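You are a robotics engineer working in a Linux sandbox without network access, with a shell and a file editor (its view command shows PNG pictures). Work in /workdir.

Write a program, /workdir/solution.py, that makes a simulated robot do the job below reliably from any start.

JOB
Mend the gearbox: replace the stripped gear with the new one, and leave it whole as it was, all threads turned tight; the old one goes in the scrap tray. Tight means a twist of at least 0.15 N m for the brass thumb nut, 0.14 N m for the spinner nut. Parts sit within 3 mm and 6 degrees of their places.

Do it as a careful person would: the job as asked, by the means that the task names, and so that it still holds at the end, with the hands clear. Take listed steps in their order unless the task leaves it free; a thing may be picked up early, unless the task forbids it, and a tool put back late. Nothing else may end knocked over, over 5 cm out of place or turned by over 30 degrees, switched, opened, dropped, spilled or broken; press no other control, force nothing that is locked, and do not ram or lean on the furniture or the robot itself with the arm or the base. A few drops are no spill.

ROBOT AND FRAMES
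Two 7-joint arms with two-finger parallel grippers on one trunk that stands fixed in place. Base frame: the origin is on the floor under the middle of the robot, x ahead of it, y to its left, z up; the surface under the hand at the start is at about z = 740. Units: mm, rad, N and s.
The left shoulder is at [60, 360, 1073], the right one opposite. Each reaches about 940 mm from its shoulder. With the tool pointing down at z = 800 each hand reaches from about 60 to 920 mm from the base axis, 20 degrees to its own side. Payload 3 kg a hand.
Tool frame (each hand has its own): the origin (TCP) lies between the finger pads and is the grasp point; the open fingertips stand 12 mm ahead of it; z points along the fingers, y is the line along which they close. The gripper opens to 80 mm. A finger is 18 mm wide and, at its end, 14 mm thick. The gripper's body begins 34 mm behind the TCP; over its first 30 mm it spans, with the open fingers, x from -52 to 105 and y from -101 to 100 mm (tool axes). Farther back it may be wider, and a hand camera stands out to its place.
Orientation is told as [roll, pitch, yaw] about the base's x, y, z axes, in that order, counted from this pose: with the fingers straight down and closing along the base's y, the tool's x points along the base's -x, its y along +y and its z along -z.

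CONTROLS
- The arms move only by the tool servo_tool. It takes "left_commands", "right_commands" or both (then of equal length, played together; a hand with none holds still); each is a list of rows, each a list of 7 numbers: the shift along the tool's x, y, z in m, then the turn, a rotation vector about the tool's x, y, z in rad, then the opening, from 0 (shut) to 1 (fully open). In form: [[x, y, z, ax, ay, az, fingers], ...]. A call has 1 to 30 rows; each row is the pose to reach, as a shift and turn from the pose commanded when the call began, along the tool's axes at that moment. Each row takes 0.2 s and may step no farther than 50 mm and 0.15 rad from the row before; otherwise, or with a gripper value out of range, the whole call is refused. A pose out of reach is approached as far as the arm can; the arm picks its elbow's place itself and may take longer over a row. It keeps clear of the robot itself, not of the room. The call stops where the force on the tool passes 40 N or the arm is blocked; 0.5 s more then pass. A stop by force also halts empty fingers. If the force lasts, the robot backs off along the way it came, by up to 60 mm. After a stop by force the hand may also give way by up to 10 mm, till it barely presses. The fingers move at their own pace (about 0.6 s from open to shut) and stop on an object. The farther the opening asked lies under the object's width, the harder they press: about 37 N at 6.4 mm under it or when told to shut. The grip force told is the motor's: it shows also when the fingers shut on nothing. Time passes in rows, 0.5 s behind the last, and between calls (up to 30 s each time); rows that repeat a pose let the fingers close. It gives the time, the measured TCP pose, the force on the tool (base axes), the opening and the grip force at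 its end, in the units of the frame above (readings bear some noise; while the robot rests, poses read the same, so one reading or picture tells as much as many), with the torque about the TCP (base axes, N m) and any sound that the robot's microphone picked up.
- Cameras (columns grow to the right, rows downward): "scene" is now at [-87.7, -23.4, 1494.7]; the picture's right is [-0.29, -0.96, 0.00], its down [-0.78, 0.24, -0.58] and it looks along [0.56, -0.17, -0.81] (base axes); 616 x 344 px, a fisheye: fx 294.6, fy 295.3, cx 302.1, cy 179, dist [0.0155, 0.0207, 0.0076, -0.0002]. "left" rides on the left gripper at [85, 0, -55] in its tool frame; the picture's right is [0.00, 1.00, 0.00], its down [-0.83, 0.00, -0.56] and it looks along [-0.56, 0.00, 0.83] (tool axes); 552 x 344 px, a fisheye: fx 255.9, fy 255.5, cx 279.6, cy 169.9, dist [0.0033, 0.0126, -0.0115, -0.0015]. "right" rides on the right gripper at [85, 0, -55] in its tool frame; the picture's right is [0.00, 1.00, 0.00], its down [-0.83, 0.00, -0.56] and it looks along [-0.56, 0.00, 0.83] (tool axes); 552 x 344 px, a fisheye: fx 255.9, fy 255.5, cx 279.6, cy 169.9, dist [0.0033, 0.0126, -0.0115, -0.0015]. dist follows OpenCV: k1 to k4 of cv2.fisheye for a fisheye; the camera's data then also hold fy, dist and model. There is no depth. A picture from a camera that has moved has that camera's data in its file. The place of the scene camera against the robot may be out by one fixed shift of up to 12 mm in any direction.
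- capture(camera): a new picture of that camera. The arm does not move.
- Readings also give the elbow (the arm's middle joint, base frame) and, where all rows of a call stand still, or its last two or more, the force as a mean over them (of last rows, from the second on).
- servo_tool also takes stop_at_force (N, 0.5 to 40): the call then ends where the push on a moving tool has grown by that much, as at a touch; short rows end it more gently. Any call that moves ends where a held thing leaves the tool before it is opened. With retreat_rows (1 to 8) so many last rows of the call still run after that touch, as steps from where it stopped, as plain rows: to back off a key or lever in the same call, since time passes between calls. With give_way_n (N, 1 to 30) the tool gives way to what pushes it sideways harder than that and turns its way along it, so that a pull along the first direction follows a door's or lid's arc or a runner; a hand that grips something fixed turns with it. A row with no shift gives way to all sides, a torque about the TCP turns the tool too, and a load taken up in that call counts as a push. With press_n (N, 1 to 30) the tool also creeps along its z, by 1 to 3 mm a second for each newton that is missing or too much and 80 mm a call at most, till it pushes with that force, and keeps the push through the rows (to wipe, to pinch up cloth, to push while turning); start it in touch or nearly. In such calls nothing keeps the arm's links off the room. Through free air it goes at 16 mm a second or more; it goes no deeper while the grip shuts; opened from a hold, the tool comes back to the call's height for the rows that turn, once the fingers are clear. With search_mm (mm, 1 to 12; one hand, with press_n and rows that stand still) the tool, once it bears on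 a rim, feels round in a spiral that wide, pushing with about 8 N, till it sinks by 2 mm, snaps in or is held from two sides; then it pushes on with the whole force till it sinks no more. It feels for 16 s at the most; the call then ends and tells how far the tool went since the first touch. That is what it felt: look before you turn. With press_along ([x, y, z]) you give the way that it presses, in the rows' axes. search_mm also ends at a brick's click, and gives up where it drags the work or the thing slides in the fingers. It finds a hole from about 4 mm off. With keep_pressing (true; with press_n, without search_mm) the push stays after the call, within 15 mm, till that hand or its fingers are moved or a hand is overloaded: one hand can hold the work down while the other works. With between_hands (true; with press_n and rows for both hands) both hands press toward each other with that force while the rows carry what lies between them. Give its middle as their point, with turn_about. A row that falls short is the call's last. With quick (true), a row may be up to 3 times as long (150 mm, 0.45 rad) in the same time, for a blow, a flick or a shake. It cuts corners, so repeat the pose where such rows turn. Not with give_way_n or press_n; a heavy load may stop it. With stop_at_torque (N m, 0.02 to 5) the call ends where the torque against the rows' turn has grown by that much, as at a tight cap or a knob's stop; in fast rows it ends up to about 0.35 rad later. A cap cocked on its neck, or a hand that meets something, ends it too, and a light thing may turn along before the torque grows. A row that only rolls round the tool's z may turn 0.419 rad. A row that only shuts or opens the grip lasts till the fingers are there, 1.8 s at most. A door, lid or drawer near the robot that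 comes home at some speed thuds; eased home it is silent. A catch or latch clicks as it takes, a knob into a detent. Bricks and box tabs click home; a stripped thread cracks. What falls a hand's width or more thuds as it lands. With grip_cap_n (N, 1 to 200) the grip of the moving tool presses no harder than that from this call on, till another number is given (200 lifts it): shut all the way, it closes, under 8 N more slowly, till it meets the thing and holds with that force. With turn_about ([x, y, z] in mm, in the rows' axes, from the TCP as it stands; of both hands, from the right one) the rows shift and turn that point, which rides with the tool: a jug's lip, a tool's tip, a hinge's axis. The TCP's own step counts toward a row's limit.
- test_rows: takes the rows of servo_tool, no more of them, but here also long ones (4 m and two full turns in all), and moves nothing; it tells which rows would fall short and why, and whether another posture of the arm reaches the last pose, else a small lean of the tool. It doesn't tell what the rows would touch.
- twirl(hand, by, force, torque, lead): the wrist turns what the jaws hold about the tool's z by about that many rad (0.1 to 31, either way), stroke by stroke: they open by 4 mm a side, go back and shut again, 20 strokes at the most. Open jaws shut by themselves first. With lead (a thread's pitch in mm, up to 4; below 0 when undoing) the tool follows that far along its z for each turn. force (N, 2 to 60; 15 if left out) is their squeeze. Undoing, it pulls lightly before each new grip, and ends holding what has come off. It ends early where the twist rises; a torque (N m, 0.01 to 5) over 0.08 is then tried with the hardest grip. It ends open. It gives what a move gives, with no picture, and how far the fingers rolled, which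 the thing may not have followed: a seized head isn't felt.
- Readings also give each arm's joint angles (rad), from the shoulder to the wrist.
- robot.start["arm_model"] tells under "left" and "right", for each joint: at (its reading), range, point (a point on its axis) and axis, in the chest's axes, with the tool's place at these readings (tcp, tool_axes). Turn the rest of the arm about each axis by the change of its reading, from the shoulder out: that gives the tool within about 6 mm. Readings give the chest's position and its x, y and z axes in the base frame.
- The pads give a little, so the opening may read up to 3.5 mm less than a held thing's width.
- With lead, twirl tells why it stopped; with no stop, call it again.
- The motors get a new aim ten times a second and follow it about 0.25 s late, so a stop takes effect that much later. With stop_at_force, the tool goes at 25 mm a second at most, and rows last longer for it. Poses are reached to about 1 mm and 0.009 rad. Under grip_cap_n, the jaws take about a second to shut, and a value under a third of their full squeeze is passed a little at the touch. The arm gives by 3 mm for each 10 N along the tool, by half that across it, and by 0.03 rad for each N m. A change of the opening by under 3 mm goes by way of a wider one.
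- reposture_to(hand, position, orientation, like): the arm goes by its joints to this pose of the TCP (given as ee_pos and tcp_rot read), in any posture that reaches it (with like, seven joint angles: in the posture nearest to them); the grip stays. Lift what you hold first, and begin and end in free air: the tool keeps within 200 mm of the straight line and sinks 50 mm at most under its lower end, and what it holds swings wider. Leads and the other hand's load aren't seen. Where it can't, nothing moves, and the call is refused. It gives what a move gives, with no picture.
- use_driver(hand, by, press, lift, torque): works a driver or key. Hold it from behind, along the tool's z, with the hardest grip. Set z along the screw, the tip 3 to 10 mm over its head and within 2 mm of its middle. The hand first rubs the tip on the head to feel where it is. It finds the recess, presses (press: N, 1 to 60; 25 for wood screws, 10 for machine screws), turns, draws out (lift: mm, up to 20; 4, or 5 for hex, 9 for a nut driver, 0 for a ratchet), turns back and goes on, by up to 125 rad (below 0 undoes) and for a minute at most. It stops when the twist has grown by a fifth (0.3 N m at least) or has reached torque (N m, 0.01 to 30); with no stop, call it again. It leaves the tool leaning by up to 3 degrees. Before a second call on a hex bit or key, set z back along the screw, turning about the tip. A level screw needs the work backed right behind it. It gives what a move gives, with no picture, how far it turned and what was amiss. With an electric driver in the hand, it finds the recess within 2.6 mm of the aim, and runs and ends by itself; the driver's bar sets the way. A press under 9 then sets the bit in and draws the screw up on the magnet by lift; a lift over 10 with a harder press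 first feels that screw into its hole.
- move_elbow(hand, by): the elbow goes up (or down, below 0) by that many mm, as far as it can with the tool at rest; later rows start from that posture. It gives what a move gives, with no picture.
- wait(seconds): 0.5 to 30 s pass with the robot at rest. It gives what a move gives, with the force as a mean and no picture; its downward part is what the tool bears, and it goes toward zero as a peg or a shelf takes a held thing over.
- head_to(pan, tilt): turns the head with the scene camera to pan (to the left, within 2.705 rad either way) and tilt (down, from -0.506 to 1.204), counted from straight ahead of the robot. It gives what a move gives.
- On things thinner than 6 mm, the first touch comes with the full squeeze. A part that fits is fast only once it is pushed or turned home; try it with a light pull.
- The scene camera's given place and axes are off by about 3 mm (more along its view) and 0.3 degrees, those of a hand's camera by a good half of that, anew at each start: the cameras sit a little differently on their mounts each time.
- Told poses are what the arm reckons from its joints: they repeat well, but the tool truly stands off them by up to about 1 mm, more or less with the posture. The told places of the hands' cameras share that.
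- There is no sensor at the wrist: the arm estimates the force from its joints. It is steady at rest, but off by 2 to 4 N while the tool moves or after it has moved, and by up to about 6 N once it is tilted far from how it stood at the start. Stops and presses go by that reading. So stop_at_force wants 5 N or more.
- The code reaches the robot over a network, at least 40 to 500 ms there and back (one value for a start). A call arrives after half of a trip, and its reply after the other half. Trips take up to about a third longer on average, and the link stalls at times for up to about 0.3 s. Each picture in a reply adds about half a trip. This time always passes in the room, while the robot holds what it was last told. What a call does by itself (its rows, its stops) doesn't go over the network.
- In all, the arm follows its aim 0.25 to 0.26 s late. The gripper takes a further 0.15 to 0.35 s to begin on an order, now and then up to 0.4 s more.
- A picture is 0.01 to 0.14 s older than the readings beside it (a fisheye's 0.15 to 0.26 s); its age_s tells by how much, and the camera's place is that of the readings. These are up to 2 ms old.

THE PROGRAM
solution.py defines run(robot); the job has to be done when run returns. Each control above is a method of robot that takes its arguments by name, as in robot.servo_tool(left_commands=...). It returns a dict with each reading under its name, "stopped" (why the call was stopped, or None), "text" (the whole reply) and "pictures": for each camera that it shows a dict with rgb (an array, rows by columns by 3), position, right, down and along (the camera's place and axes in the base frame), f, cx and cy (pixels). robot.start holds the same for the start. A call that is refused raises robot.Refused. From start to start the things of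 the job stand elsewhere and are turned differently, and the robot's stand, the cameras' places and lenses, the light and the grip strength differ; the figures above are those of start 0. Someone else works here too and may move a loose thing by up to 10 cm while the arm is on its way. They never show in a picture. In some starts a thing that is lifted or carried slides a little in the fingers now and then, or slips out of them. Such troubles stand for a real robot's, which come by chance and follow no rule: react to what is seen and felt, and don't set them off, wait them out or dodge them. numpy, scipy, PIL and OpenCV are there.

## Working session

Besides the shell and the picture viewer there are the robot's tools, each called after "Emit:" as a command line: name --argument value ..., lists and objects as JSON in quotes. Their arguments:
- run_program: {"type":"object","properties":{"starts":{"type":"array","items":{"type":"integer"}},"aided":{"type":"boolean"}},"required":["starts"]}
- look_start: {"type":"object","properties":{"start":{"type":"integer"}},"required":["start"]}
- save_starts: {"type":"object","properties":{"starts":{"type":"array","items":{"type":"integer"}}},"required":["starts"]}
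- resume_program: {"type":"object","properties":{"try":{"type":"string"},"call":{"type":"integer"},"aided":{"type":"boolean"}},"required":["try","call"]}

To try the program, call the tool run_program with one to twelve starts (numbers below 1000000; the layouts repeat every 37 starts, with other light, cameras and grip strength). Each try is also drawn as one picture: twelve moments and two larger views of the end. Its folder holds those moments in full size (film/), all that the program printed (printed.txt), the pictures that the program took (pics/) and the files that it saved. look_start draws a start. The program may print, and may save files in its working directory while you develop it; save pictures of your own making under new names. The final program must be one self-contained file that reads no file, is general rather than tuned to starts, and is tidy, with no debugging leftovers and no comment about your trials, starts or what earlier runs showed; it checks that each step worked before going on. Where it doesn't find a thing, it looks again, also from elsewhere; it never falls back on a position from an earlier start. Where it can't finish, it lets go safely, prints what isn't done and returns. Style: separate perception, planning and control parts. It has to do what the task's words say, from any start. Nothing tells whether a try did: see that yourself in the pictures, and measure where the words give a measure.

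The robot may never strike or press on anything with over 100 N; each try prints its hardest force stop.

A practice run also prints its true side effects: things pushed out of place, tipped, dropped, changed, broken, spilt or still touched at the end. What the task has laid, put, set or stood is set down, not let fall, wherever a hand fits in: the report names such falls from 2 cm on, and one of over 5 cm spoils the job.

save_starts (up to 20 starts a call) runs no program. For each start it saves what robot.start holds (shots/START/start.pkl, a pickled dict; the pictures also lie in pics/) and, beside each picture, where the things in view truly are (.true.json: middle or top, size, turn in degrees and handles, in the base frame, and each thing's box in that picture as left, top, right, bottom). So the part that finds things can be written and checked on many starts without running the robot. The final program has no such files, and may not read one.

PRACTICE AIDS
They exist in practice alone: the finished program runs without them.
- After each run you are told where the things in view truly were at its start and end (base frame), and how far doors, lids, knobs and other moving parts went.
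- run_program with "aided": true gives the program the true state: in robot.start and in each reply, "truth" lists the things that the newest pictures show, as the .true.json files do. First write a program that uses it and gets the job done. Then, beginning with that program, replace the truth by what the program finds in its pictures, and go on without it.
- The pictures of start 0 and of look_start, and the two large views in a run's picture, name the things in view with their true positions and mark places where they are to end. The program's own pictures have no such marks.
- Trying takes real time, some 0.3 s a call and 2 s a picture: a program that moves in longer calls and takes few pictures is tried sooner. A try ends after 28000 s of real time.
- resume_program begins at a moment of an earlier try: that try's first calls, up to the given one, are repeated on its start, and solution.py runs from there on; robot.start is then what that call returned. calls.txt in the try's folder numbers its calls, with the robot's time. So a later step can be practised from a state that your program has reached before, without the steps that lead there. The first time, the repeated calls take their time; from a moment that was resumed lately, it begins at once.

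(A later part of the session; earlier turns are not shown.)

View /workdir/v/scenes.png

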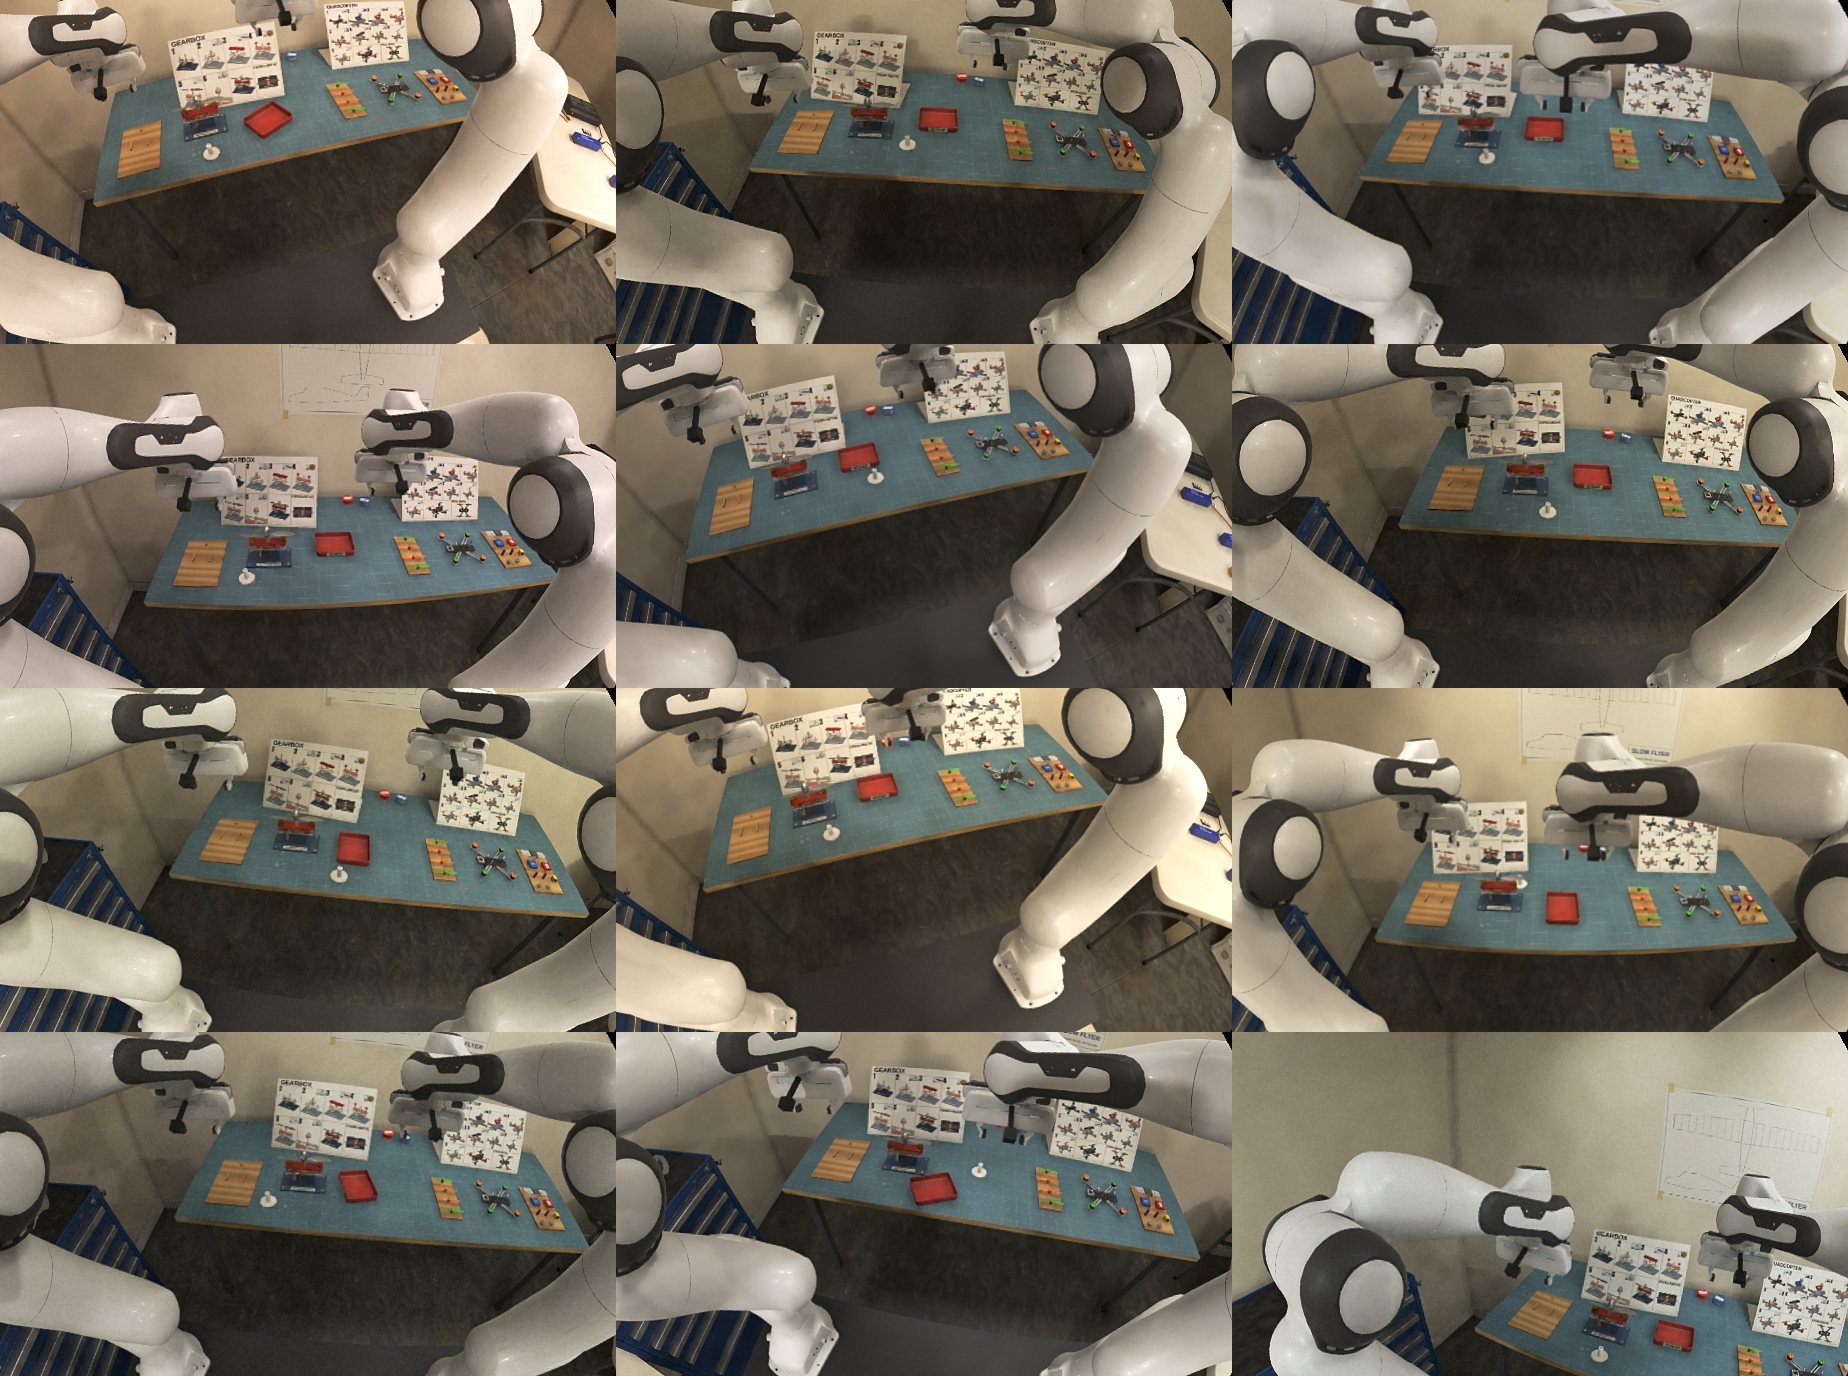

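View /workdir/v/l0.png

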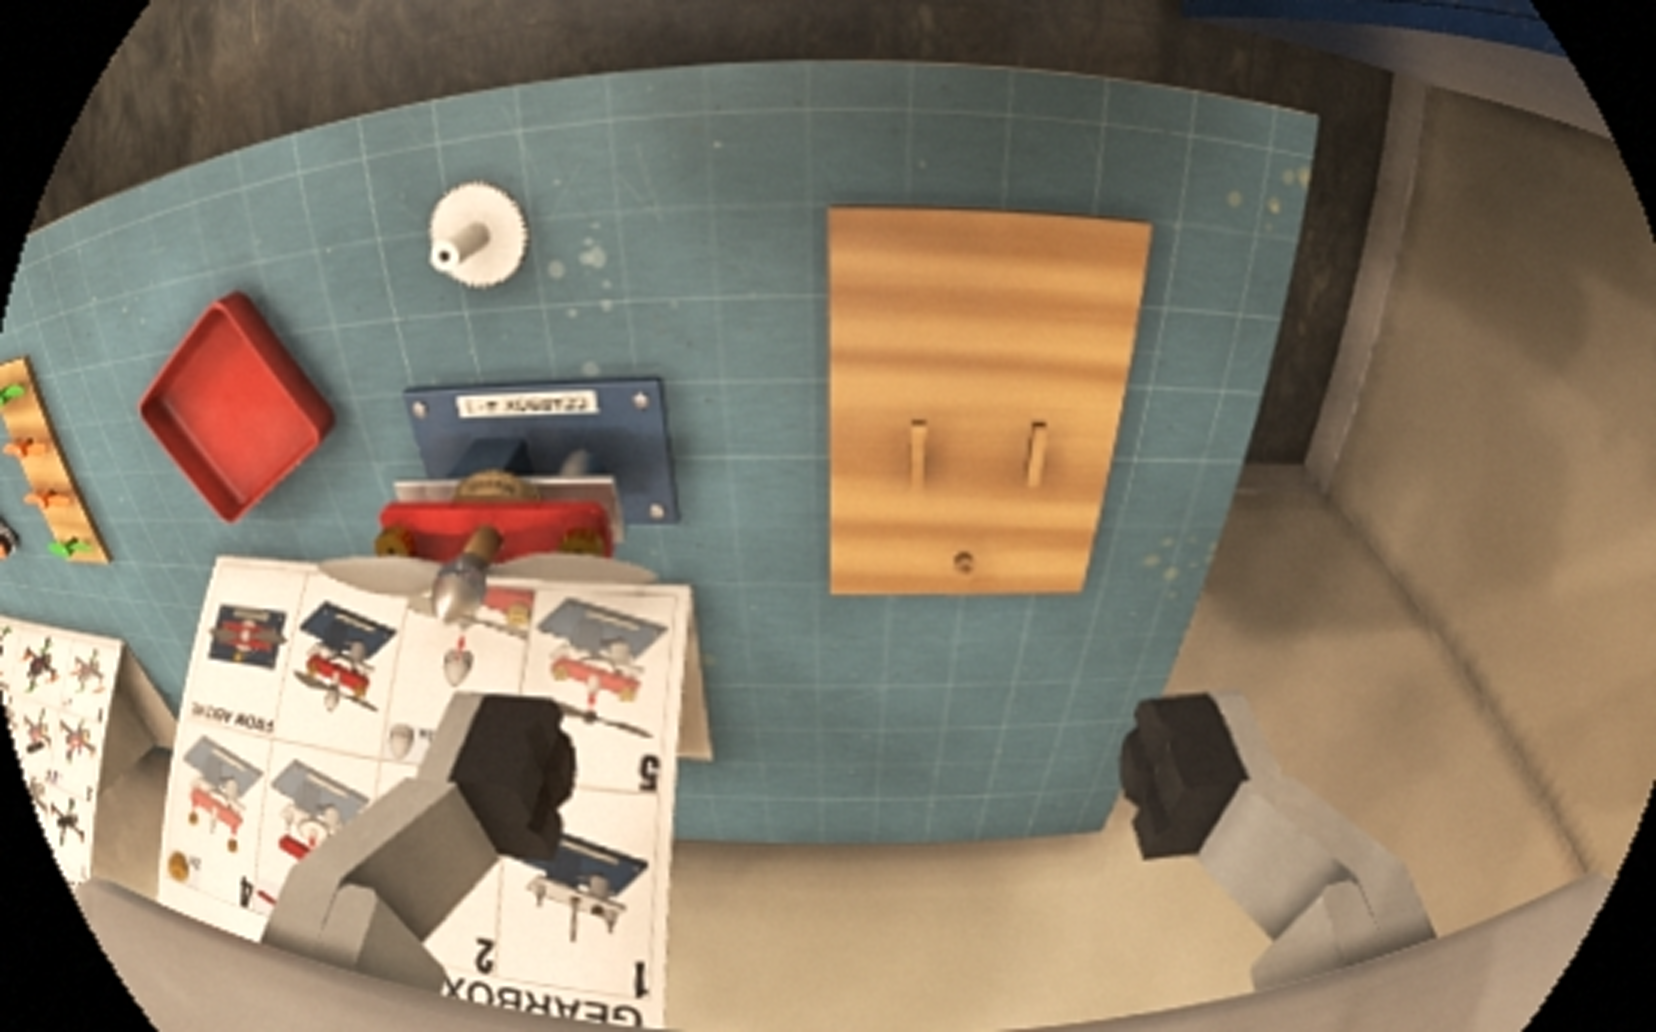

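```bash
cd /workdir; mkdir -p dev; cat > dev/base.py <<'E'
import numpy as np, cv2, pickle
from scipy.spatial.transform import Rotation as Rot
R0=np.diag([-1.,1,-1])
def rpy2R(r): return Rot.from_euler('xyz',r).as_matrix()@R0
class Arm:
    def __init__(s,robot,side):
        s.r=robot; s.side=side; s.take(robot.start); s.g=min(1,s.last[side+'_gripper_width']/80)
    def take(s,o):
        s.last=o; s.p=np.array(o[s.side+'_ee_pos'],float); s.R=rpy2R(o[s.side+'_tcp_rot']); return o
    def servo(s,rows,**k):
        o=s.r.servo_tool(**{s.side+'_commands':[list(map(float,r)) for r in rows]},**k); s.g=rows[-1][6]; s.take(o)
        if o['stopped']: print('STOP',o['stopped'])
        return o
    def move(s,p,R=None,g=None,step=40,astep=0.13,hold=1,**k):
        R=s.R if R is None else R; g=s.g if g is None else g
        while True:
            d=s.R.T@(np.array(p,float)-s.p); a=Rot.from_matrix(s.R.T@R).as_rotvec()
            n=max(1,int(np.ceil(max(np.linalg.norm(d)/step,np.linalg.norm(a)/astep))))
            m=min(n,30-hold)
            rows=[[*(d*i/n/1000),*(a*i/n),g] for i in range(1,m+1)]
            rows+=[rows[-1]]*hold
            o=s.servo(rows,**k)
            if m==n or o['stopped']: return o
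    def show(s,t=''):
        o=s.last;h=s.side
        print(t,'t',o['time'],'p',o[h+'_ee_pos'],'r',o[h+'_tcp_rot'],'F',o[h+'_wrist_force'],'T',o[h+'_ft_torque'],'w',o[h+'_gripper_width'],'gf',o[h+'_gripper_force'],'j',o[h+'_joint angles'])
def campose(target,dist,yaw,pitch):
    R=rpy2R([0,pitch,yaw]); al=R@np.array([-0.56,0,0.83]); c=np.array(target,float)-al*dist
    return c-R@np.array([85,0,-55.]),R
E
cat > dev/e1.py <<'E'
def run(robot):
    L=Arm(robot,'left')
    def snap(t):
        o=robot.capture(camera='left'); L.show(t); return o
    o=L.move([760,100,1050],rpy2R([0,0,0])); print(o['text']); print(o.keys(), o['pictures'].keys())
    o=snap('a'); print(o['text'])
    L.move([820,100,1010],rpy2R([0,-0.5,0])); snap('sheet')
    L.move([750,100,960],rpy2R([0,0,0])); snap('top')
    L.move([690,100,930],rpy2R([0,0,0])); snap('top2')
    L.move([620,100,900],rpy2R([0,-0.3,0])); 
    L.move([660,100,840],rpy2R([0,-0.7,0])); snap('front')
    L.move([620,100,950],rpy2R([0,0,0])); 
    L.move([600,88,830],rpy2R([0,0,0])); snap('gear')
    L.move([620,100,1000],rpy2R([0,0,0])); 
    L.move([750,365,1000],rpy2R([0,0,0])); 
    L.move([750,365,850],rpy2R([0,0,0])); snap('board')
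    L.move([790,365,810],rpy2R([0,0,0])); snap('board2')
    L.move([750,330,900],rpy2R([0,0,-1.4])); 
    L.move([750,250,880],rpy2R([0,-0.4,-1.57])); snap('side')
    L.move([750,330,1000],rpy2R([0,0,0])); 
E
cat dev/base.py dev/e1.py > solution.py
```

```text
(no output)
```

Emit:
run_program --starts '[0]' --aided true

```text
start 0: the program ran to its end; ended at 30 s after 24 calls; force stops 0; side effects: none; picture: runs/004_start0/film.png
truly, at the start (base frame, mm): new gear middle [609.0, 88.0, 763.0], turned 159.0 degrees; gear guard middle [750.0, 100.0, 826.0], turned -90.0 degrees; slow flyer propeller middle [750.0, 100.0, 859.0], turned -90.0 degrees; brass thumb nut middle [750.0, 156.0, 837.0], turned -90.0 degrees; brass thumb nut middle [750.0, 44.0, 837.0], turned -90.0 degrees; spinner nut middle [750.0, 100.0, 880.0], turned -90.0 degrees; stripped gear middle [750.0, 100.0, 831.0], turned -90.0 degrees; scrap tray top [703.0, -136.0, 744.0], turned 118.0 degrees; drive parts board middle [730.0, 365.0, 752.0], turned -90.0 degrees; scrap tray middle [703.0, -136.0, 754.0], turned 118.0 degrees
truly, at the end (base frame, mm): new gear middle [609.0, 88.0, 763.0], turned 159.0 degrees; gear guard middle [750.0, 100.0, 826.0], turned -90.0 degrees; slow flyer propeller middle [750.0, 100.0, 859.0], turned -90.0 degrees; brass thumb nut middle [750.0, 156.0, 837.0], turned -90.0 degrees; brass thumb nut middle [750.0, 44.0, 837.0], turned -90.0 degrees; spinner nut middle [750.0, 100.0, 880.0], turned -90.0 degrees; stripped gear middle [750.0, 100.0, 831.0], turned -90.0 degrees; scrap tray top [703.0, -136.0, 744.0], turned 118.0 degrees; drive parts board middle [730.0, 365.0, 752.0], turned -90.0 degrees; scrap tray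 middle [703.0, -136.0, 754.0], turned 118.0 degrees; leaflet middle [941.0, -28.0, 873.0], turned -92.0 degrees
260.9]
right_ee_pos: [597.3, -166.7, 1160.0]
right_tcp_rot: [0.0, 0.0, -0.002]
right_wrist_force: [1.3, 0.1, 1.4]
right_ft_torque: [0.01, 0.1, -0.04]
right_gripper_width: 79.9
right_gripper_force: 0.0
right_joint angles: [0.267, 0.026, 0.08, 1.806, -0.002, 1.309, 0.347]
right_elbow: [145.9, -329.9, 1387.1]
left joints allow a turn about the tool's z of: [4.189, -1.745]
chest position: [-0.0, 0.0, 1073.0]
chest axes: [[1.0, -0.0002, 0.0], [0.0002, 1.0, 0.0], [0.0, 0.0, 1.0]]
head pan, tilt: [-0.298, 0.949]
dict_keys(['stopped', 'text', 'time', 'left_ee_pos', 'left_tcp_rot', 'left_wrist_force', 'left_ft_torque', 'left_gripper_width', 'left_gripper_force', 'left_joint angles', 'left_elbow', 'right_ee_pos', 'right_tcp_rot', 'right_wrist_force', 'right_ft_torque', 'right_gripper_width', 'right_gripper_force', 'right_joint angles', 'right_elbow', "left joints allow a turn about the tool's z of", 'chest position', 'chest axes', 'head pan, tilt', 'truth', 'pictures']) dict_keys([])
a t 2.2 p [760.1, 99.9, 1050.2] r [0.0, 0.002, -0.002] F [1.1, 1.6, 1.0] T [-0.23, 0.24, 0.1] w 79.9 gf 0.1 j [0.267, 0.703, 0.143, 1.094, -0.094, 1.351, 0.394]
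taken
sheet t 3.9 p [820.0, 100.5, 1010.1] r [-0.005, -0.501, 0.007] F [0.4, 2.5, 0.6] T [-0.28, 0.12, -0.01] w 79.9 gf 0.1 j [0.33, 0.653, 0.019, 1.435, -0.307, 0.6, 0.562]
top t 5.7 p [750.1, 100.3, 960.3] r [0.007, -0.002, 0.0] F [-0.3, 2.7, 0.8] T [-0.35, -0.03, 0.13] w 79.9 gf 0.1 j [0.264, 0.71, 0.138, 1.314, -0.108, 1.124, 0.415]
top2 t 7.0 p [689.7, 99.6, 930.2] r [-0.001, 0.0, 0.002] F [-0.7, 2.5, -0.5] T [-0.41, -0.01, 0.27] w 79.9 gf 0.0 j [0.264, 0.555, 0.152, 1.658, -0.098, 0.935, 0.45]
front t 10.3 p [660.2, 100.1, 839.7] r [-0.002, -0.7, -0.002] F [0.3, 1.4, 0.0] T [-0.15, 0.02, -0.08] w 79.9 gf 0.0 j [1.127, 0.805, -0.85, 2.086, -0.805, -0.248, 1.487]
gear t 14.2 p [600.2, 88.7, 829.4] r [0.0, 0.002, -0.003] F [1.3, 1.4, 0.7] T [-0.17, 0.15, 0.06] w 79.9 gf 0.1 j [0.246, 0.539, 0.22, 2.005, -0.194, 0.62, 0.592]
board t 20.3 p [750.2, 364.7, 850.3] r [-0.002, 0.0, 0.004] F [-0.1, 3.2, -0.5] T [-0.38, 0.03, 0.13] w 79.9 gf 0.1 j [-0.08, 0.702, 0.086, 1.628, -0.073, 0.813, 0.038]
board2 t 21.6 p [789.6, 365.2, 809.4] r [0.007, -0.001, -0.005] F [0.3, 2.7, 1.2] T [-0.17, 0.09, 0.12] w 79.9 gf 0.0 j [-0.063, 0.895, 0.073, 1.396, -0.086, 0.853, 0.033]
side t 26.4 p [750.0, 249.7, 879.6] r [0.0, -0.396, -1.569] F [0.6, 0.2, -1.6] T [-0.25, 0.05, 0.15] w 79.9 gf 0.1 j [-0.433, 0.789, 0.625, 1.627, -0.045, 0.817, -1.503]
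```

```bash
cd /workdir; ls runs/004_start0 runs/004_start0/pics; cat runs/004_start0/calls.txt | cut -c1-200; cat > dev/mont.py <<'E'
import cv2,numpy as np,sys
def mont(fs,cols,out,s=1,crop=None):
    ims=[cv2.imread(f) for f in fs]
    if crop: ims=[i[crop[1]:crop[3],crop[0]:crop[2]] for i in ims]
    ims=[cv2.resize(i,None,fx=s,fy=s,interpolation=cv2.INTER_CUBIC) for i in ims]
    h=max(i.shape[0] for i in ims);w=max(i.shape[1] for i in ims)
    ims=[cv2.copyMakeBorder(i,0,h-i.shape[0],0,w-i.shape[1],0) for i in ims]
    for i,f in zip(ims,fs): cv2.putText(i,f.split('/')[-1][:-4],(4,14),0,0.5,(0,255,255),1)
    while len(ims)%cols: ims.append(ims[0]*0)
    cv2.imwrite(out,np.vstack([np.hstack(ims[i:i+cols]) for i in range(0,len(ims),cols)]))
if __name__=='__main__':
    a=sys.argv[1:]
    crop=None
    if a[0].startswith('c='): crop=list(map(int,a[0][2:].split(','))); a=a[1:]
    mont(a[3:],int(a[1]),a[0],float(a[2]),crop)
E
python3 dev/mont.py v/a.png 2 1.7 $(ls runs/004_start0/pics/*left.png | tail -8)
```

```text
runs/004_start0:
calls.txt
film
film.png
pics
printed.txt
solution.py

runs/004_start0/pics:
000_left.json
000_left.png
000_right.json
000_right.png
000_scene.json
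000_scene.png
002_left.json
002_left.png
004_left.json
004_left.png
007_left.json
007_left.png
009_left.json
009_left.png
012_left.json
012_left.png
016_left.json
016_left.png
021_left.json
021_left.png
023_left.json
023_left.png
027_left.json
027_left.png
1 2.2 s servo_tool
2 2.3 s capture
3 3.9 s servo_tool
4 4.0 s capture
5 5.7 s servo_tool
6 5.8 s capture
7 7.0 s servo_tool
8 7.1 s capture
9 8.6 s servo_tool
10 10.3 s servo_tool
11 10.4 s capture
12 12.6 s servo_tool
13 14.2 s servo_tool
14 14.2 s capture
15 16.1 s servo_tool
16 18.7 s servo_tool
17 20.3 s servo_tool
18 20.4 s capture
19 21.6 s servo_tool
20 21.7 s capture
21 24.8 s servo_tool
22 26.4 s servo_tool
23 26.5 s capture
24 29.9 s servo_tool
```

View /workdir/v/a.png

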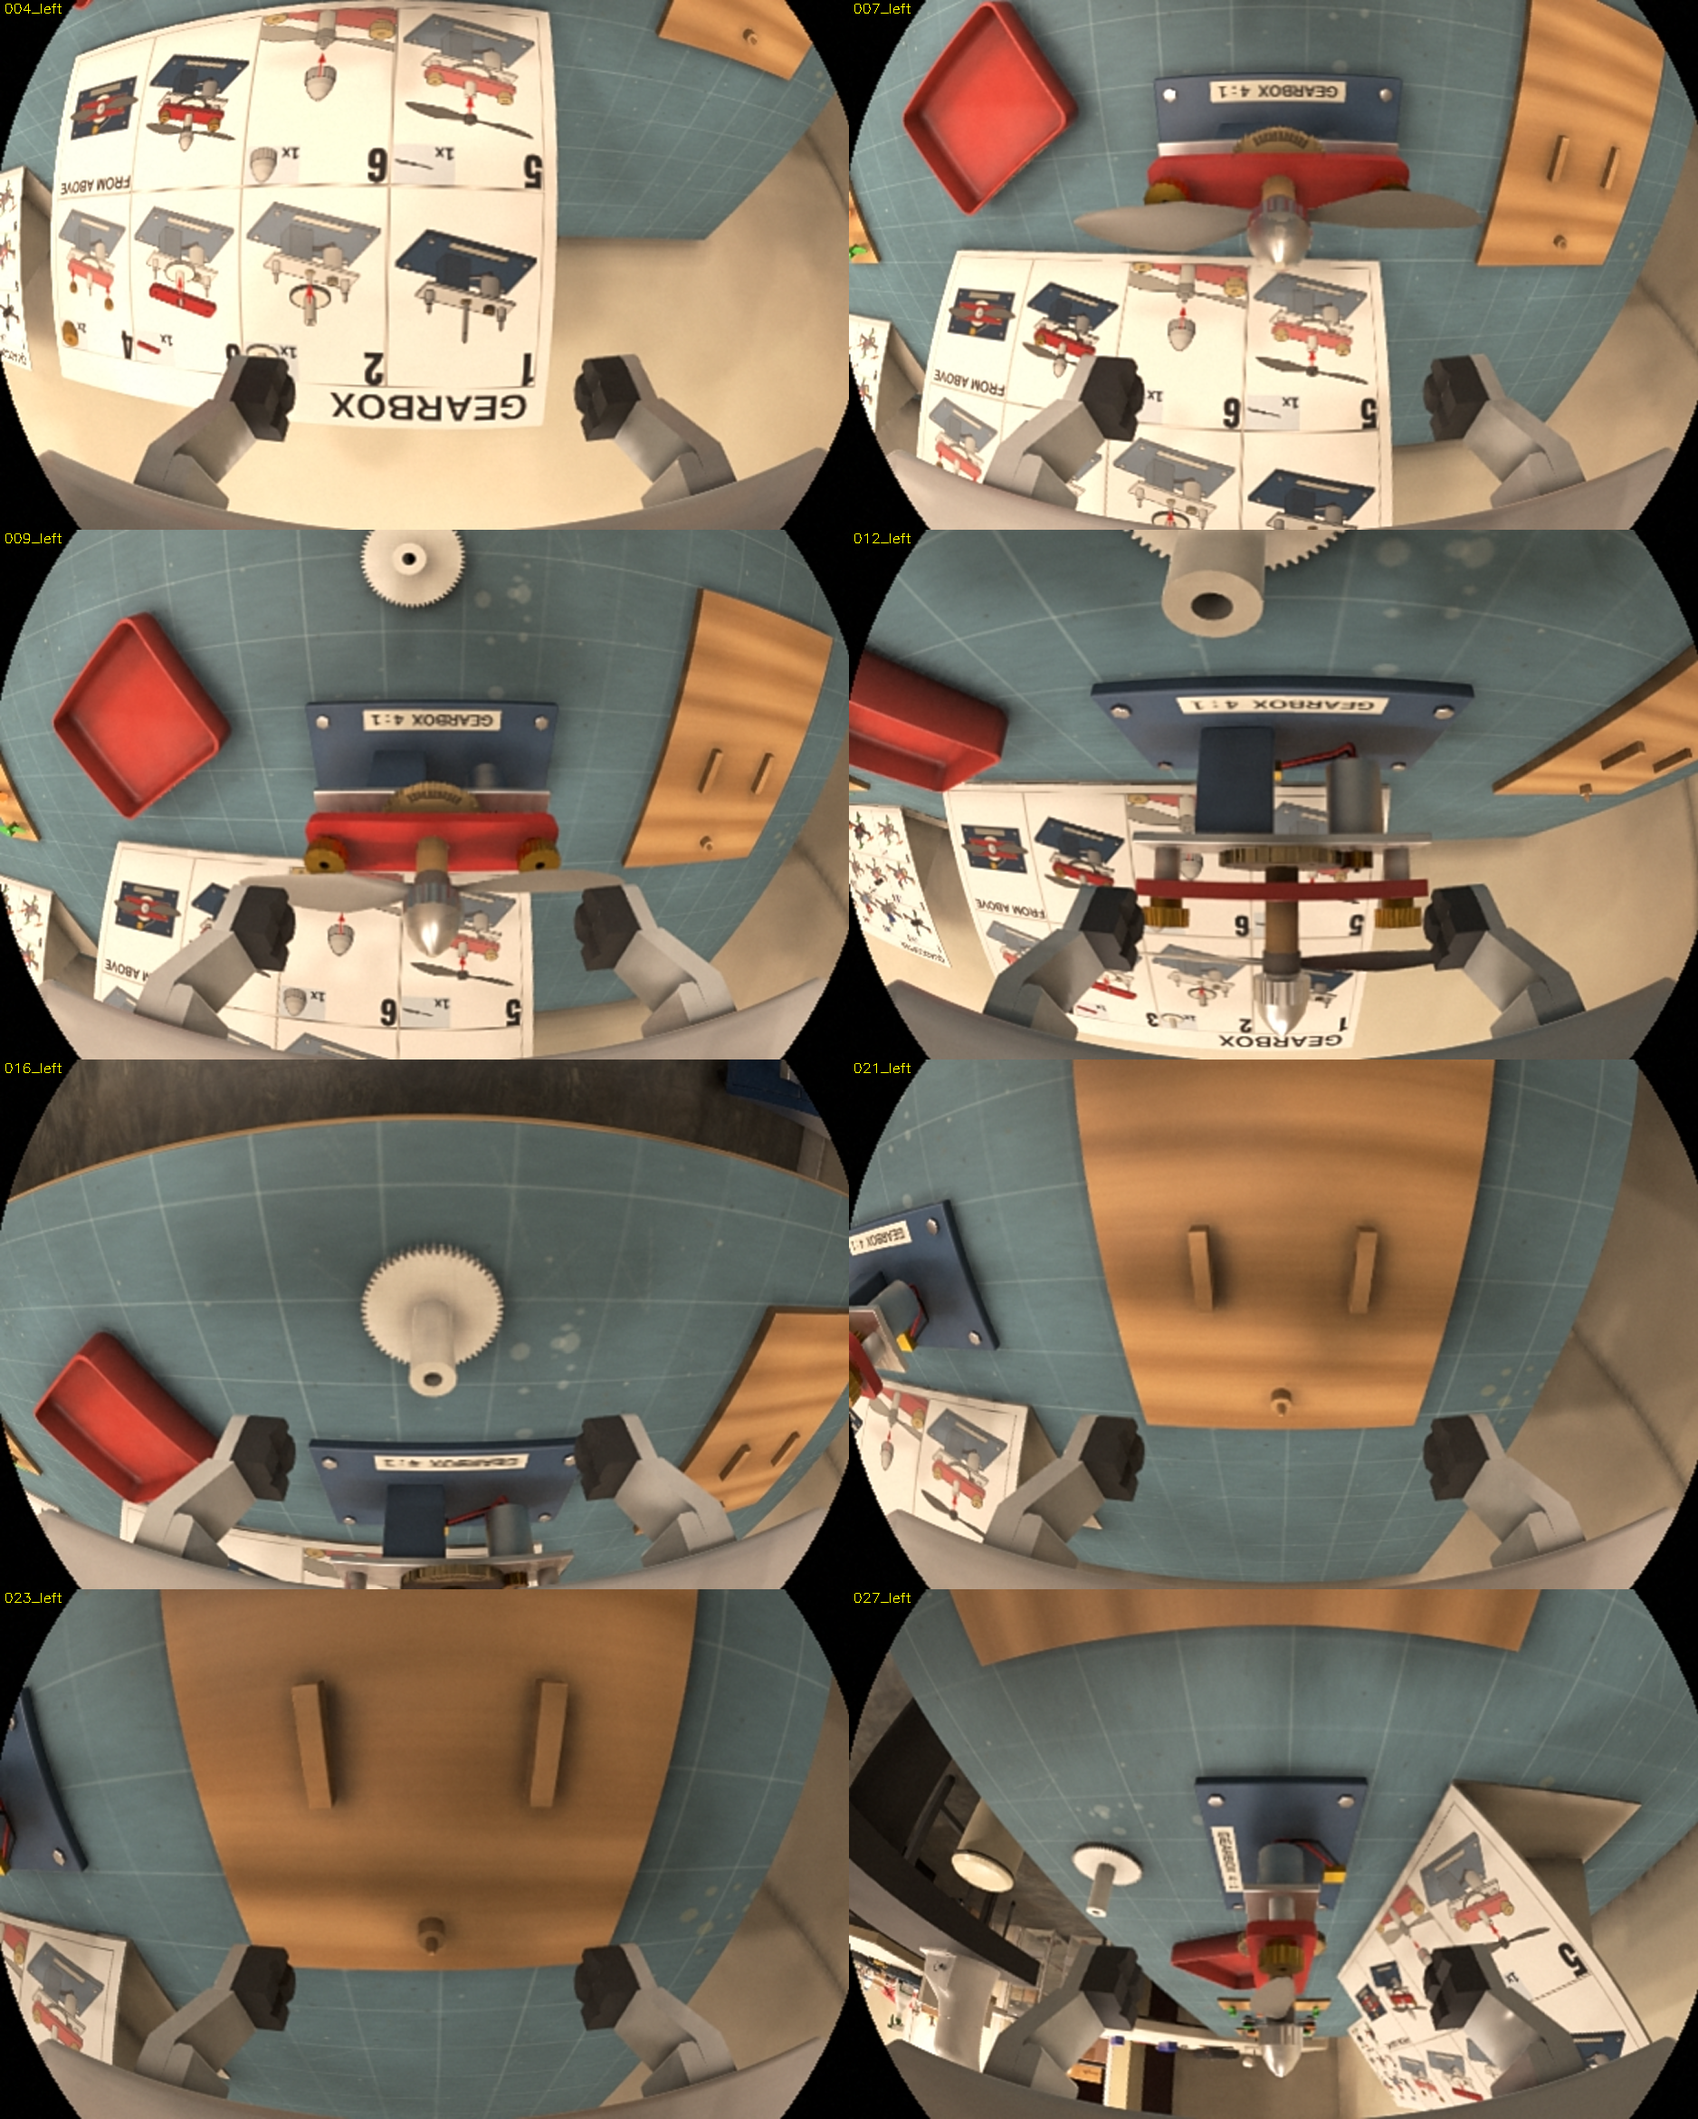

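```bash
cd /workdir; python3 - <<'E'
import cv2,numpy as np
a=cv2.imread('runs/004_start0/pics/004_left.png')[0:290,20:380]; a=cv2.resize(a[::-1,::-1],None,fx=3.5,fy=3.5,interpolation=cv2.INTER_CUBIC)
b=cv2.imread('runs/004_start0/pics/012_left.png')[130:344,150:410]; b=cv2.resize(b[::-1,::-1],(a.shape[1],int(a.shape[1]*214/260)),interpolation=cv2.INTER_CUBIC)
cv2.imwrite('v/a.png',np.vstack([a,b]))
E
```

```text
(no output)
```

View /workdir/v/a.png

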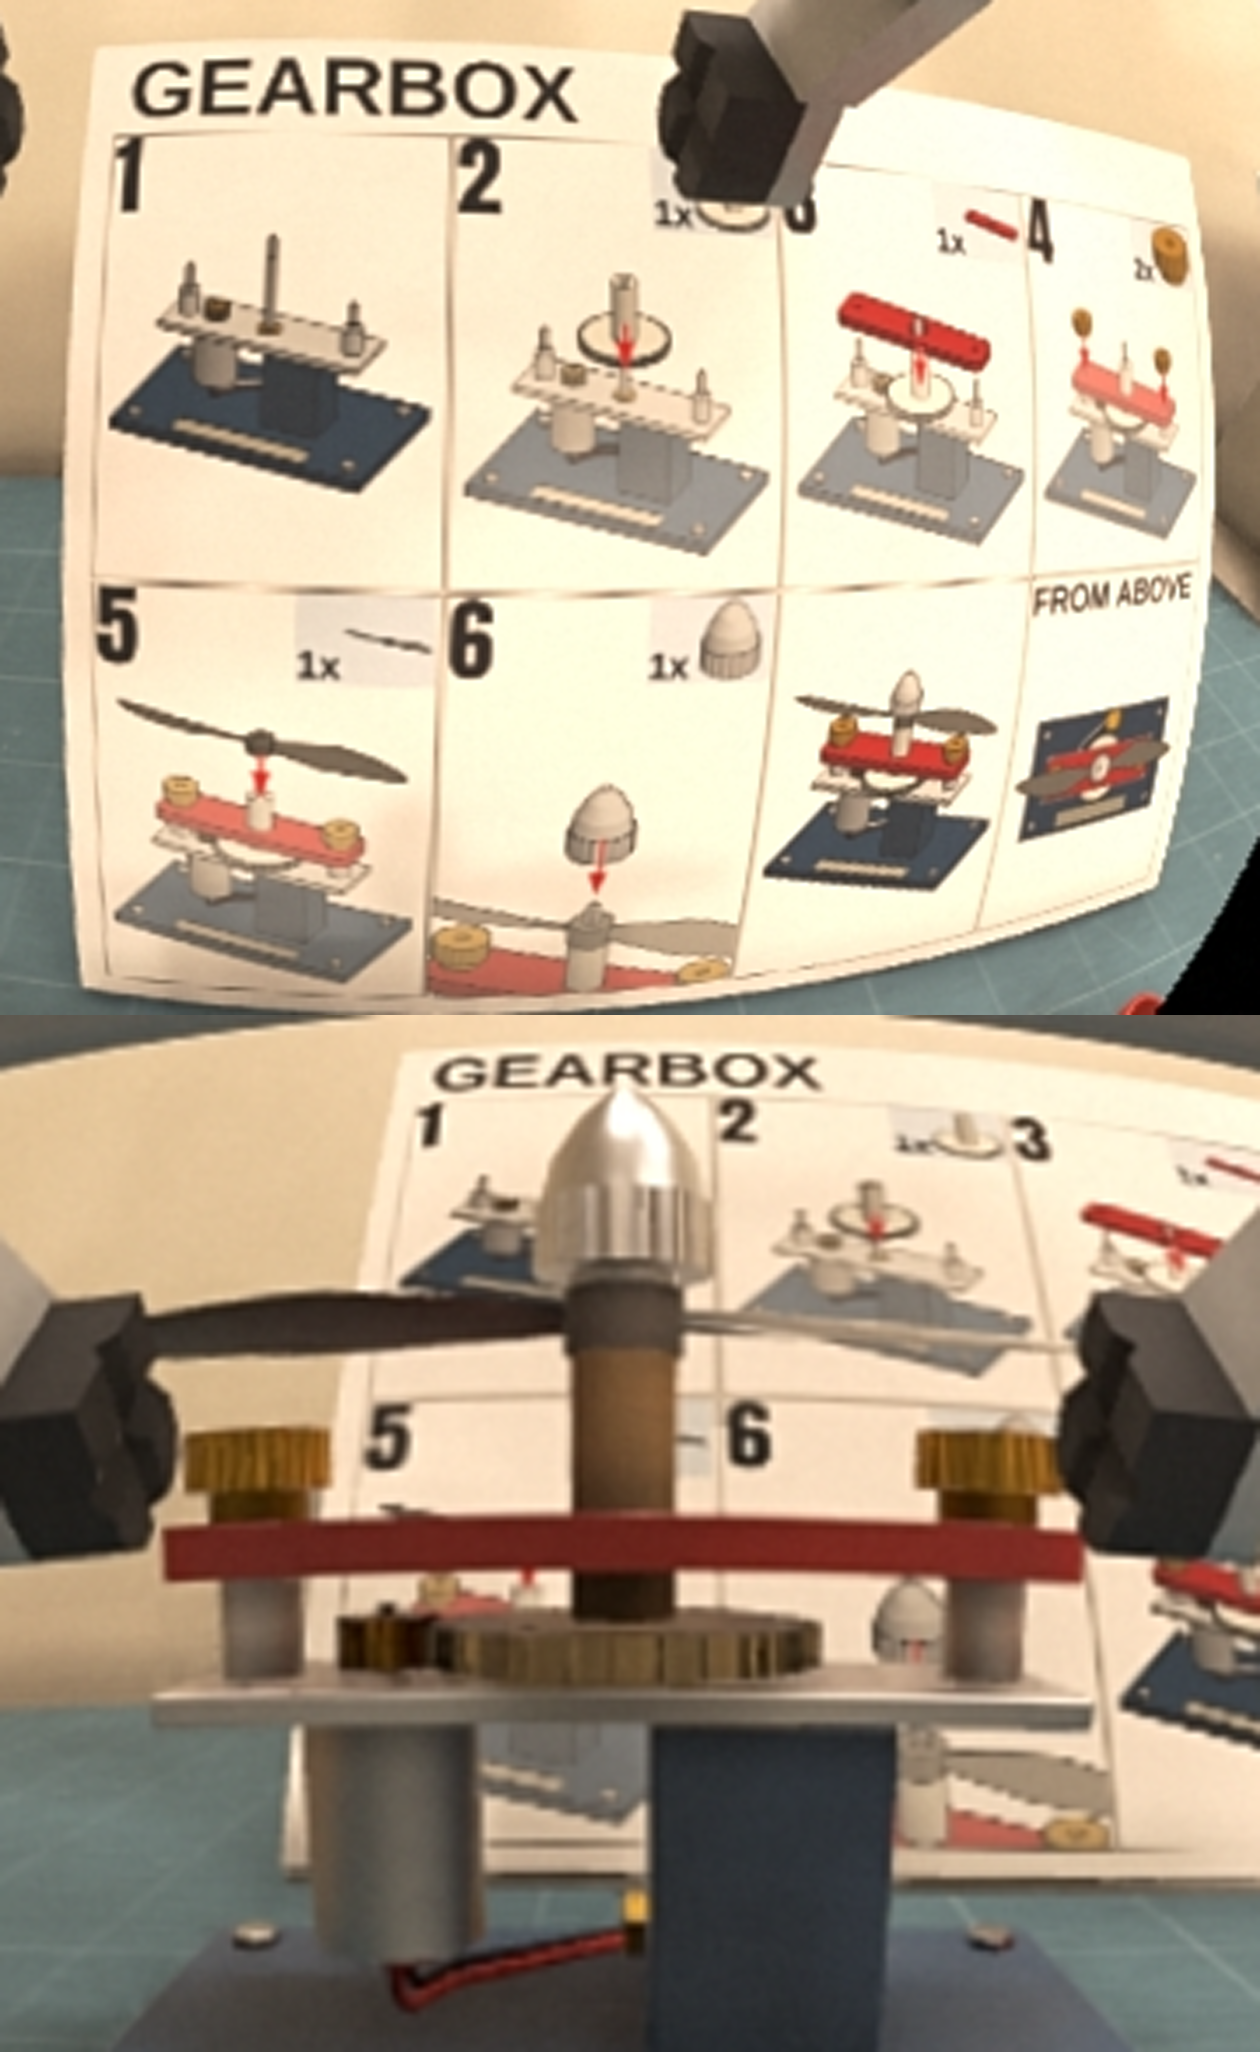

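```bash
cd /workdir; cat > /tmp/b.py <<'E'
import pickle,json,numpy as np,glob
for i in range(27):
    th={}
    for f in glob.glob(f'shots/{i}/pics/*.true.json'):
        for t in json.load(open(f))['things']:
            if 'centre' in t: th[t['name']]=(t['centre'][:2],t['yaw'])
    def d(n):
        if n not in th: return n+' ?'
        p=np.array(th[n][0]); return f"{n[:8]} {th[n][0]} {th[n][1]:.0f} L{np.hypot(*(p-[60,360])):.0f} R{np.hypot(*(p-[60,-360])):.0f}"
    print(i,d('gear guard'),'|',d('new gear'),'|',d('scrap tray'))
E
python3 /tmp/b.py
cat > dev/e2.py <<'E'
def truth(o,names):
    for t in o.get('truth',[]):
        if any(n in t['name'] for n in names) and 'centre' in t: print('   ',t['name'],t['centre'],t['yaw'],t['tilt'])
def run(robot):
    L=Arm(robot,'left'); Rr=Arm(robot,'right')
    def snap(t,n=()):
        o=robot.capture(camera='left'); L.show(t); truth(o,n); return o
    D=rpy2R([0,0,0])
    L.move([600,250,900],D)
    for g in (1,0.4,0.25,0):
        L.move([600,250,770],D,g=g,hold=4); snap('g%s'%g)
        L.move([600,250,735],D,step=2,stop_at_force=6); L.show('touch')
    L.move([600,250,950],D,g=0.6)
    L.move([750,100,950],D); snap('above')
    L.move([750,100,880],D); snap('at')
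    o=L.take(robot.twirl(hand='left',by=-6.0,force=30,lead=-1.0)); print(o['text']); snap('tw',['spinner','propeller','stripped'])
E
cat dev/base.py dev/e2.py > solution.py
```

```text
0 gear gua [750.0, 100.0] -90 L737 R829 | new gear [609.0, 88.0] 159 L613 R709 | scrap tr [703.0, -136.0] 118 L812 R681
1 gear gua [750.0, 250.0] -90 L699 R921 | new gear [672.0, 103.0] -45 L664 R767 | scrap tr [810.0, -5.0] -90 L834 R830
2 gear gua [750.0, 300.0] -90 L693 R955 | new gear [646.0, 245.0] 178 L597 R842 | scrap tray ?
3 gear gua [750.0, 100.0] -90 L737 R829 | new gear [648.0, 177.0] -72 L616 R796 | scrap tr [810.0, -155.0] -90 L910 R778
4 gear gua [750.0, 200.0] -90 L708 R889 | new gear [686.0, -99.0] 107 L776 R678 | scrap tr [810.0, -55.0] -90 L857 R810
5 gear gua [750.0, 100.0] -90 L737 R829 | new gear [618.0, 12.0] -116 L658 R671 | scrap tr [810.0, -155.0] -90 L910 R778
6 gear gua [750.0, 150.0] -90 L721 R858 | new gear [600.0, -20.0] 32 L660 R638 | scrap tray ?
7 gear gua [750.0, 150.0] -90 L721 R858 | new gear [626.0, 93.0] 25 L626 R725 | scrap tr [810.0, -105.0] -90 L882 R792
8 gear gua [750.0, 150.0] -90 L721 R858 | new gear [858.0, 82.0] 103 L845 R912 | scrap tr [715.0, -86.0] 179 L792 R710
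9 gear gua [750.0, 100.0] -90 L737 R829 | new gear [638.0, 216.0] 152 L596 R816 | scrap tr [746.0, -102.0] -166 L827 R733
10 gear gua [750.0, 250.0] -90 L699 R921 | new gear [764.0, -35.0] -43 L807 R775 | scrap tr [629.0, 121.0] 115 L617 R745
11 gear gua [750.0, 200.0] -90 L708 R889 | new gear [617.0, 183.0] -119 L584 R778 | scrap tr [810.0, -55.0] -90 L857 R810
12 gear gua [800.0, 100.0] -90 L784 R871 | new gear [683.0, -158.0] -82 L810 R655 | scrap tray ?
13 gear gua [800.0, 100.0] -90 L784 R871 | new gear [653.0, 17.0] -85 L685 R703 | scrap tr [704.0, -190.0] 174 L847 R666
14 gear gua [750.0, 150.0] -90 L721 R858 | new gear [651.0, -54.0] 32 L722 R666 | scrap tray ?
15 gear gua [750.0, 250.0] -90 L699 R921 | new gear [657.0, -3.0] 90 L699 R696 | scrap tray ?
16 gear gua [750.0, 100.0] -90 L737 R829 | new gear [651.0, -37.0] 129 L712 R674 | scrap tray ?
17 gear gua [800.0, 200.0] -90 L757 R928 | new gear [644.0, 32.0] -27 L670 R703 | scrap tray ?
18 gear gua [750.0, 150.0] -90 L721 R858 | new gear [603.0, 35.0] -39 L633 R671 | scrap tr [743.0, -49.0] -90 L796 R750
19 gear gua [750.0, 100.0] -90 L737 R829 | new gear [673.0, 215.0] 135 L630 R840 | scrap tr [810.0, -155.0] -90 L910 R778
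20 gear gua [750.0, 200.0] -90 L708 R889 | new gear [617.0, -59.0] 23 L697 R633 | scrap tr [810.0, -55.0] -90 L857 R810
21 gear gua [750.0, 100.0] -90 L737 R829 | new gear [686.0, -50.0] -157 L748 R699 | scrap tray ?
22 gear gua [750.0, 250.0] -90 L699 R921 | new gear [639.0, 167.0] -61 L610 R783 | scrap tr [810.0, -5.0] -90 L834 R830
23 gear gua [800.0, 200.0] -90 L757 R928 | new gear [743.0, 18.0] 100 L764 R781 | scrap tr [860.0, -55.0] -90 L901 R856
24 gear gua [750.0, 200.0] -90 L708 R889 | new gear [671.0, 82.0] -145 L671 R754 | scrap tray ?
25 gear gua [750.0, 150.0] -90 L721 R858 | new gear [620.0, -72.0] -164 L707 R630 | scrap tray ?
26 gear gua [800.0, 150.0] -90 L769 R899 | new gear [686.0, 57.0] -175 L695 R752 | scrap tray ?
```

Emit:
run_program --starts '[0]' --aided true

```text
start 0: the program ran to its end; ended at 68 s after 20 calls; force stops 0; side effects: none; picture: runs/005_start0/film.png
truly, at the start (base frame, mm): new gear middle [609.0, 88.0, 763.0], turned 159.0 degrees; gear guard middle [750.0, 100.0, 826.0], turned -90.0 degrees; slow flyer propeller middle [750.0, 100.0, 859.0], turned -90.0 degrees; brass thumb nut middle [750.0, 156.0, 837.0], turned -90.0 degrees; brass thumb nut middle [750.0, 44.0, 837.0], turned -90.0 degrees; spinner nut middle [750.0, 100.0, 880.0], turned -90.0 degrees; stripped gear middle [750.0, 100.0, 831.0], turned -90.0 degrees; scrap tray top [703.0, -136.0, 744.0], turned 118.0 degrees; drive parts board middle [730.0, 365.0, 752.0], turned -90.0 degrees; scrap tray middle [703.0, -136.0, 754.0], turned 118.0 degrees
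truly, at the end (base frame, mm): new gear middle [609.0, 88.0, 763.0], turned 159.0 degrees; gear guard middle [750.0, 100.0, 826.0], turned -90.0 degrees; slow flyer propeller middle [750.0, 100.0, 859.0], turned -90.0 degrees; brass thumb nut middle [750.0, 156.0, 837.0], turned -90.0 degrees; brass thumb nut middle [750.0, 44.0, 837.0], turned -90.0 degrees; spinner nut middle [750.0, 100.0, 881.0], turned -108.0 degrees; stripped gear middle [750.0, 100.0, 831.0], turned -90.0 degrees; scrap tray top [703.0, -136.0, 744.0], turned 118.0 degrees; leaflet middle [941.0, -28.0, 873.0], turned -92.0 degrees; scrap tray middle [703.0, -136.0, 754.0], turned 118.0 degrees; drive parts board middle [731.0, 365.0, 752.0], turned -90.0 degrees
3, -0.089, 0.389, 0.264]
g0.25 t 11.8 p [599.1, 250.2, 769.4] r [0.0, -0.002, 0.0] F [-0.1, 1.5, 0.6] T [-0.34, -0.06, 0.31] w 19.7 gf 0.1 j [0.131, 0.557, 0.061, 2.187, -0.086, 0.4, 0.262]
STOP stopped in row 12 (left hand): the force on the tool changed by as much as was asked; the commanded pose now lies on the row's line, as far along as the tool got
touch t 15.0 p [599.5, 250.1, 752.0] r [0.0, 0.0, 0.0] F [-0.5, 1.3, -0.2] T [-0.19, -0.13, 0.1] w 19.7 gf 0.1 j [0.136, 0.602, 0.056, 2.169, -0.089, 0.372, 0.264]
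g0 t 16.6 p [600.6, 250.3, 770.1] r [-0.009, 0.002, 0.0] F [-1.2, 3.0, 0.2] T [-0.3, -0.12, 0.22] w 0.0 gf 29.2 j [0.119, 0.559, 0.072, 2.18, -0.075, 0.405, 0.248]
STOP stopped in row 12 (left hand): the force on the tool changed by as much as was asked; the commanded pose now lies on the row's line, as far along as the tool got
touch t 19.7 p [599.7, 250.3, 751.8] r [0.0, 0.0, 0.0] F [-1.5, 0.9, 0.3] T [-0.04, -0.17, 0.19] w 0.0 gf 28.5 j [0.134, 0.602, 0.056, 2.169, -0.087, 0.374, 0.262]
above t 23.5 p [749.6, 98.6, 949.8] r [0.002, 0.0, -0.002] F [0.1, 2.1, -1.1] T [-0.32, 0.01, 0.17] w 47.9 gf 0.0 j [0.276, 0.721, 0.12, 1.323, -0.091, 1.105, 0.405]
at t 24.8 p [750.4, 101.3, 880.4] r [0.0, 0.0, -0.002] F [0.7, 1.8, 0.3] T [-0.25, 0.09, 0.18] w 47.9 gf 0.0 j [0.276, 0.806, 0.112, 1.36, -0.098, 0.981, 0.407]
time: 67.7
left_ee_pos: [749.5, 99.6, 881.6]
left_tcp_rot: [0.002, 0.0, -0.295]
left_wrist_force: [-1.2, 1.9, 0.8]
left_mean force: [-1.36, 1.62, 0.65]
left_ft_torque: [-0.22, -0.1, 0.15]
left_gripper_width: 41.1
left_gripper_force: 0.0
left_joint angles: [0.267, 0.805, 0.127, 1.36, -0.113, 0.984, 0.124]
left_elbow: [332.0, 275.0, 1233.0]
right_ee_pos: [597.3, -166.6, 1160.3]
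right_tcp_rot: [0.0, 0.0, 0.0]
right_wrist_force: [2.0, 0.7, 1.9]
right_mean force: [1.86, 0.65, 1.89]
right_ft_torque: [-0.09, 0.12, -0.01]
right_gripper_width: 79.9
right_gripper_force: 0.1
right_joint angles: [0.267, 0.026, 0.08, 1.806, -0.002, 1.309, 0.347]
right_elbow: [146.1, -329.8, 1387.0]
chest position: [-0.1, 0.0, 1073.0]
chest axes: [[1.0, 0.0, 0.0], [0.0, 1.0, 0.0], [0.0, 0.0, 1.0]]
head pan, tilt: [-0.298, 0.949]
fingers rolled: -6.004
strokes: 5
tw t 67.7 p [749.5, 99.6, 881.6] r [0.002, 0.0, -0.295] F [-1.2, 1.9, 0.8] T [-0.22, -0.1, 0.15] w 41.1 gf 0.0 j [0.267, 0.805, 0.127, 1.36, -0.113, 0.984, 0.124]
    slow flyer propeller [750.0, 100.0, 859.0] -90.0 0
    spinner nut [750.0, 100.0, 881.0] -108.0 0
    stripped gear [750.0, 100.0, 831.0] -90.0 0
```

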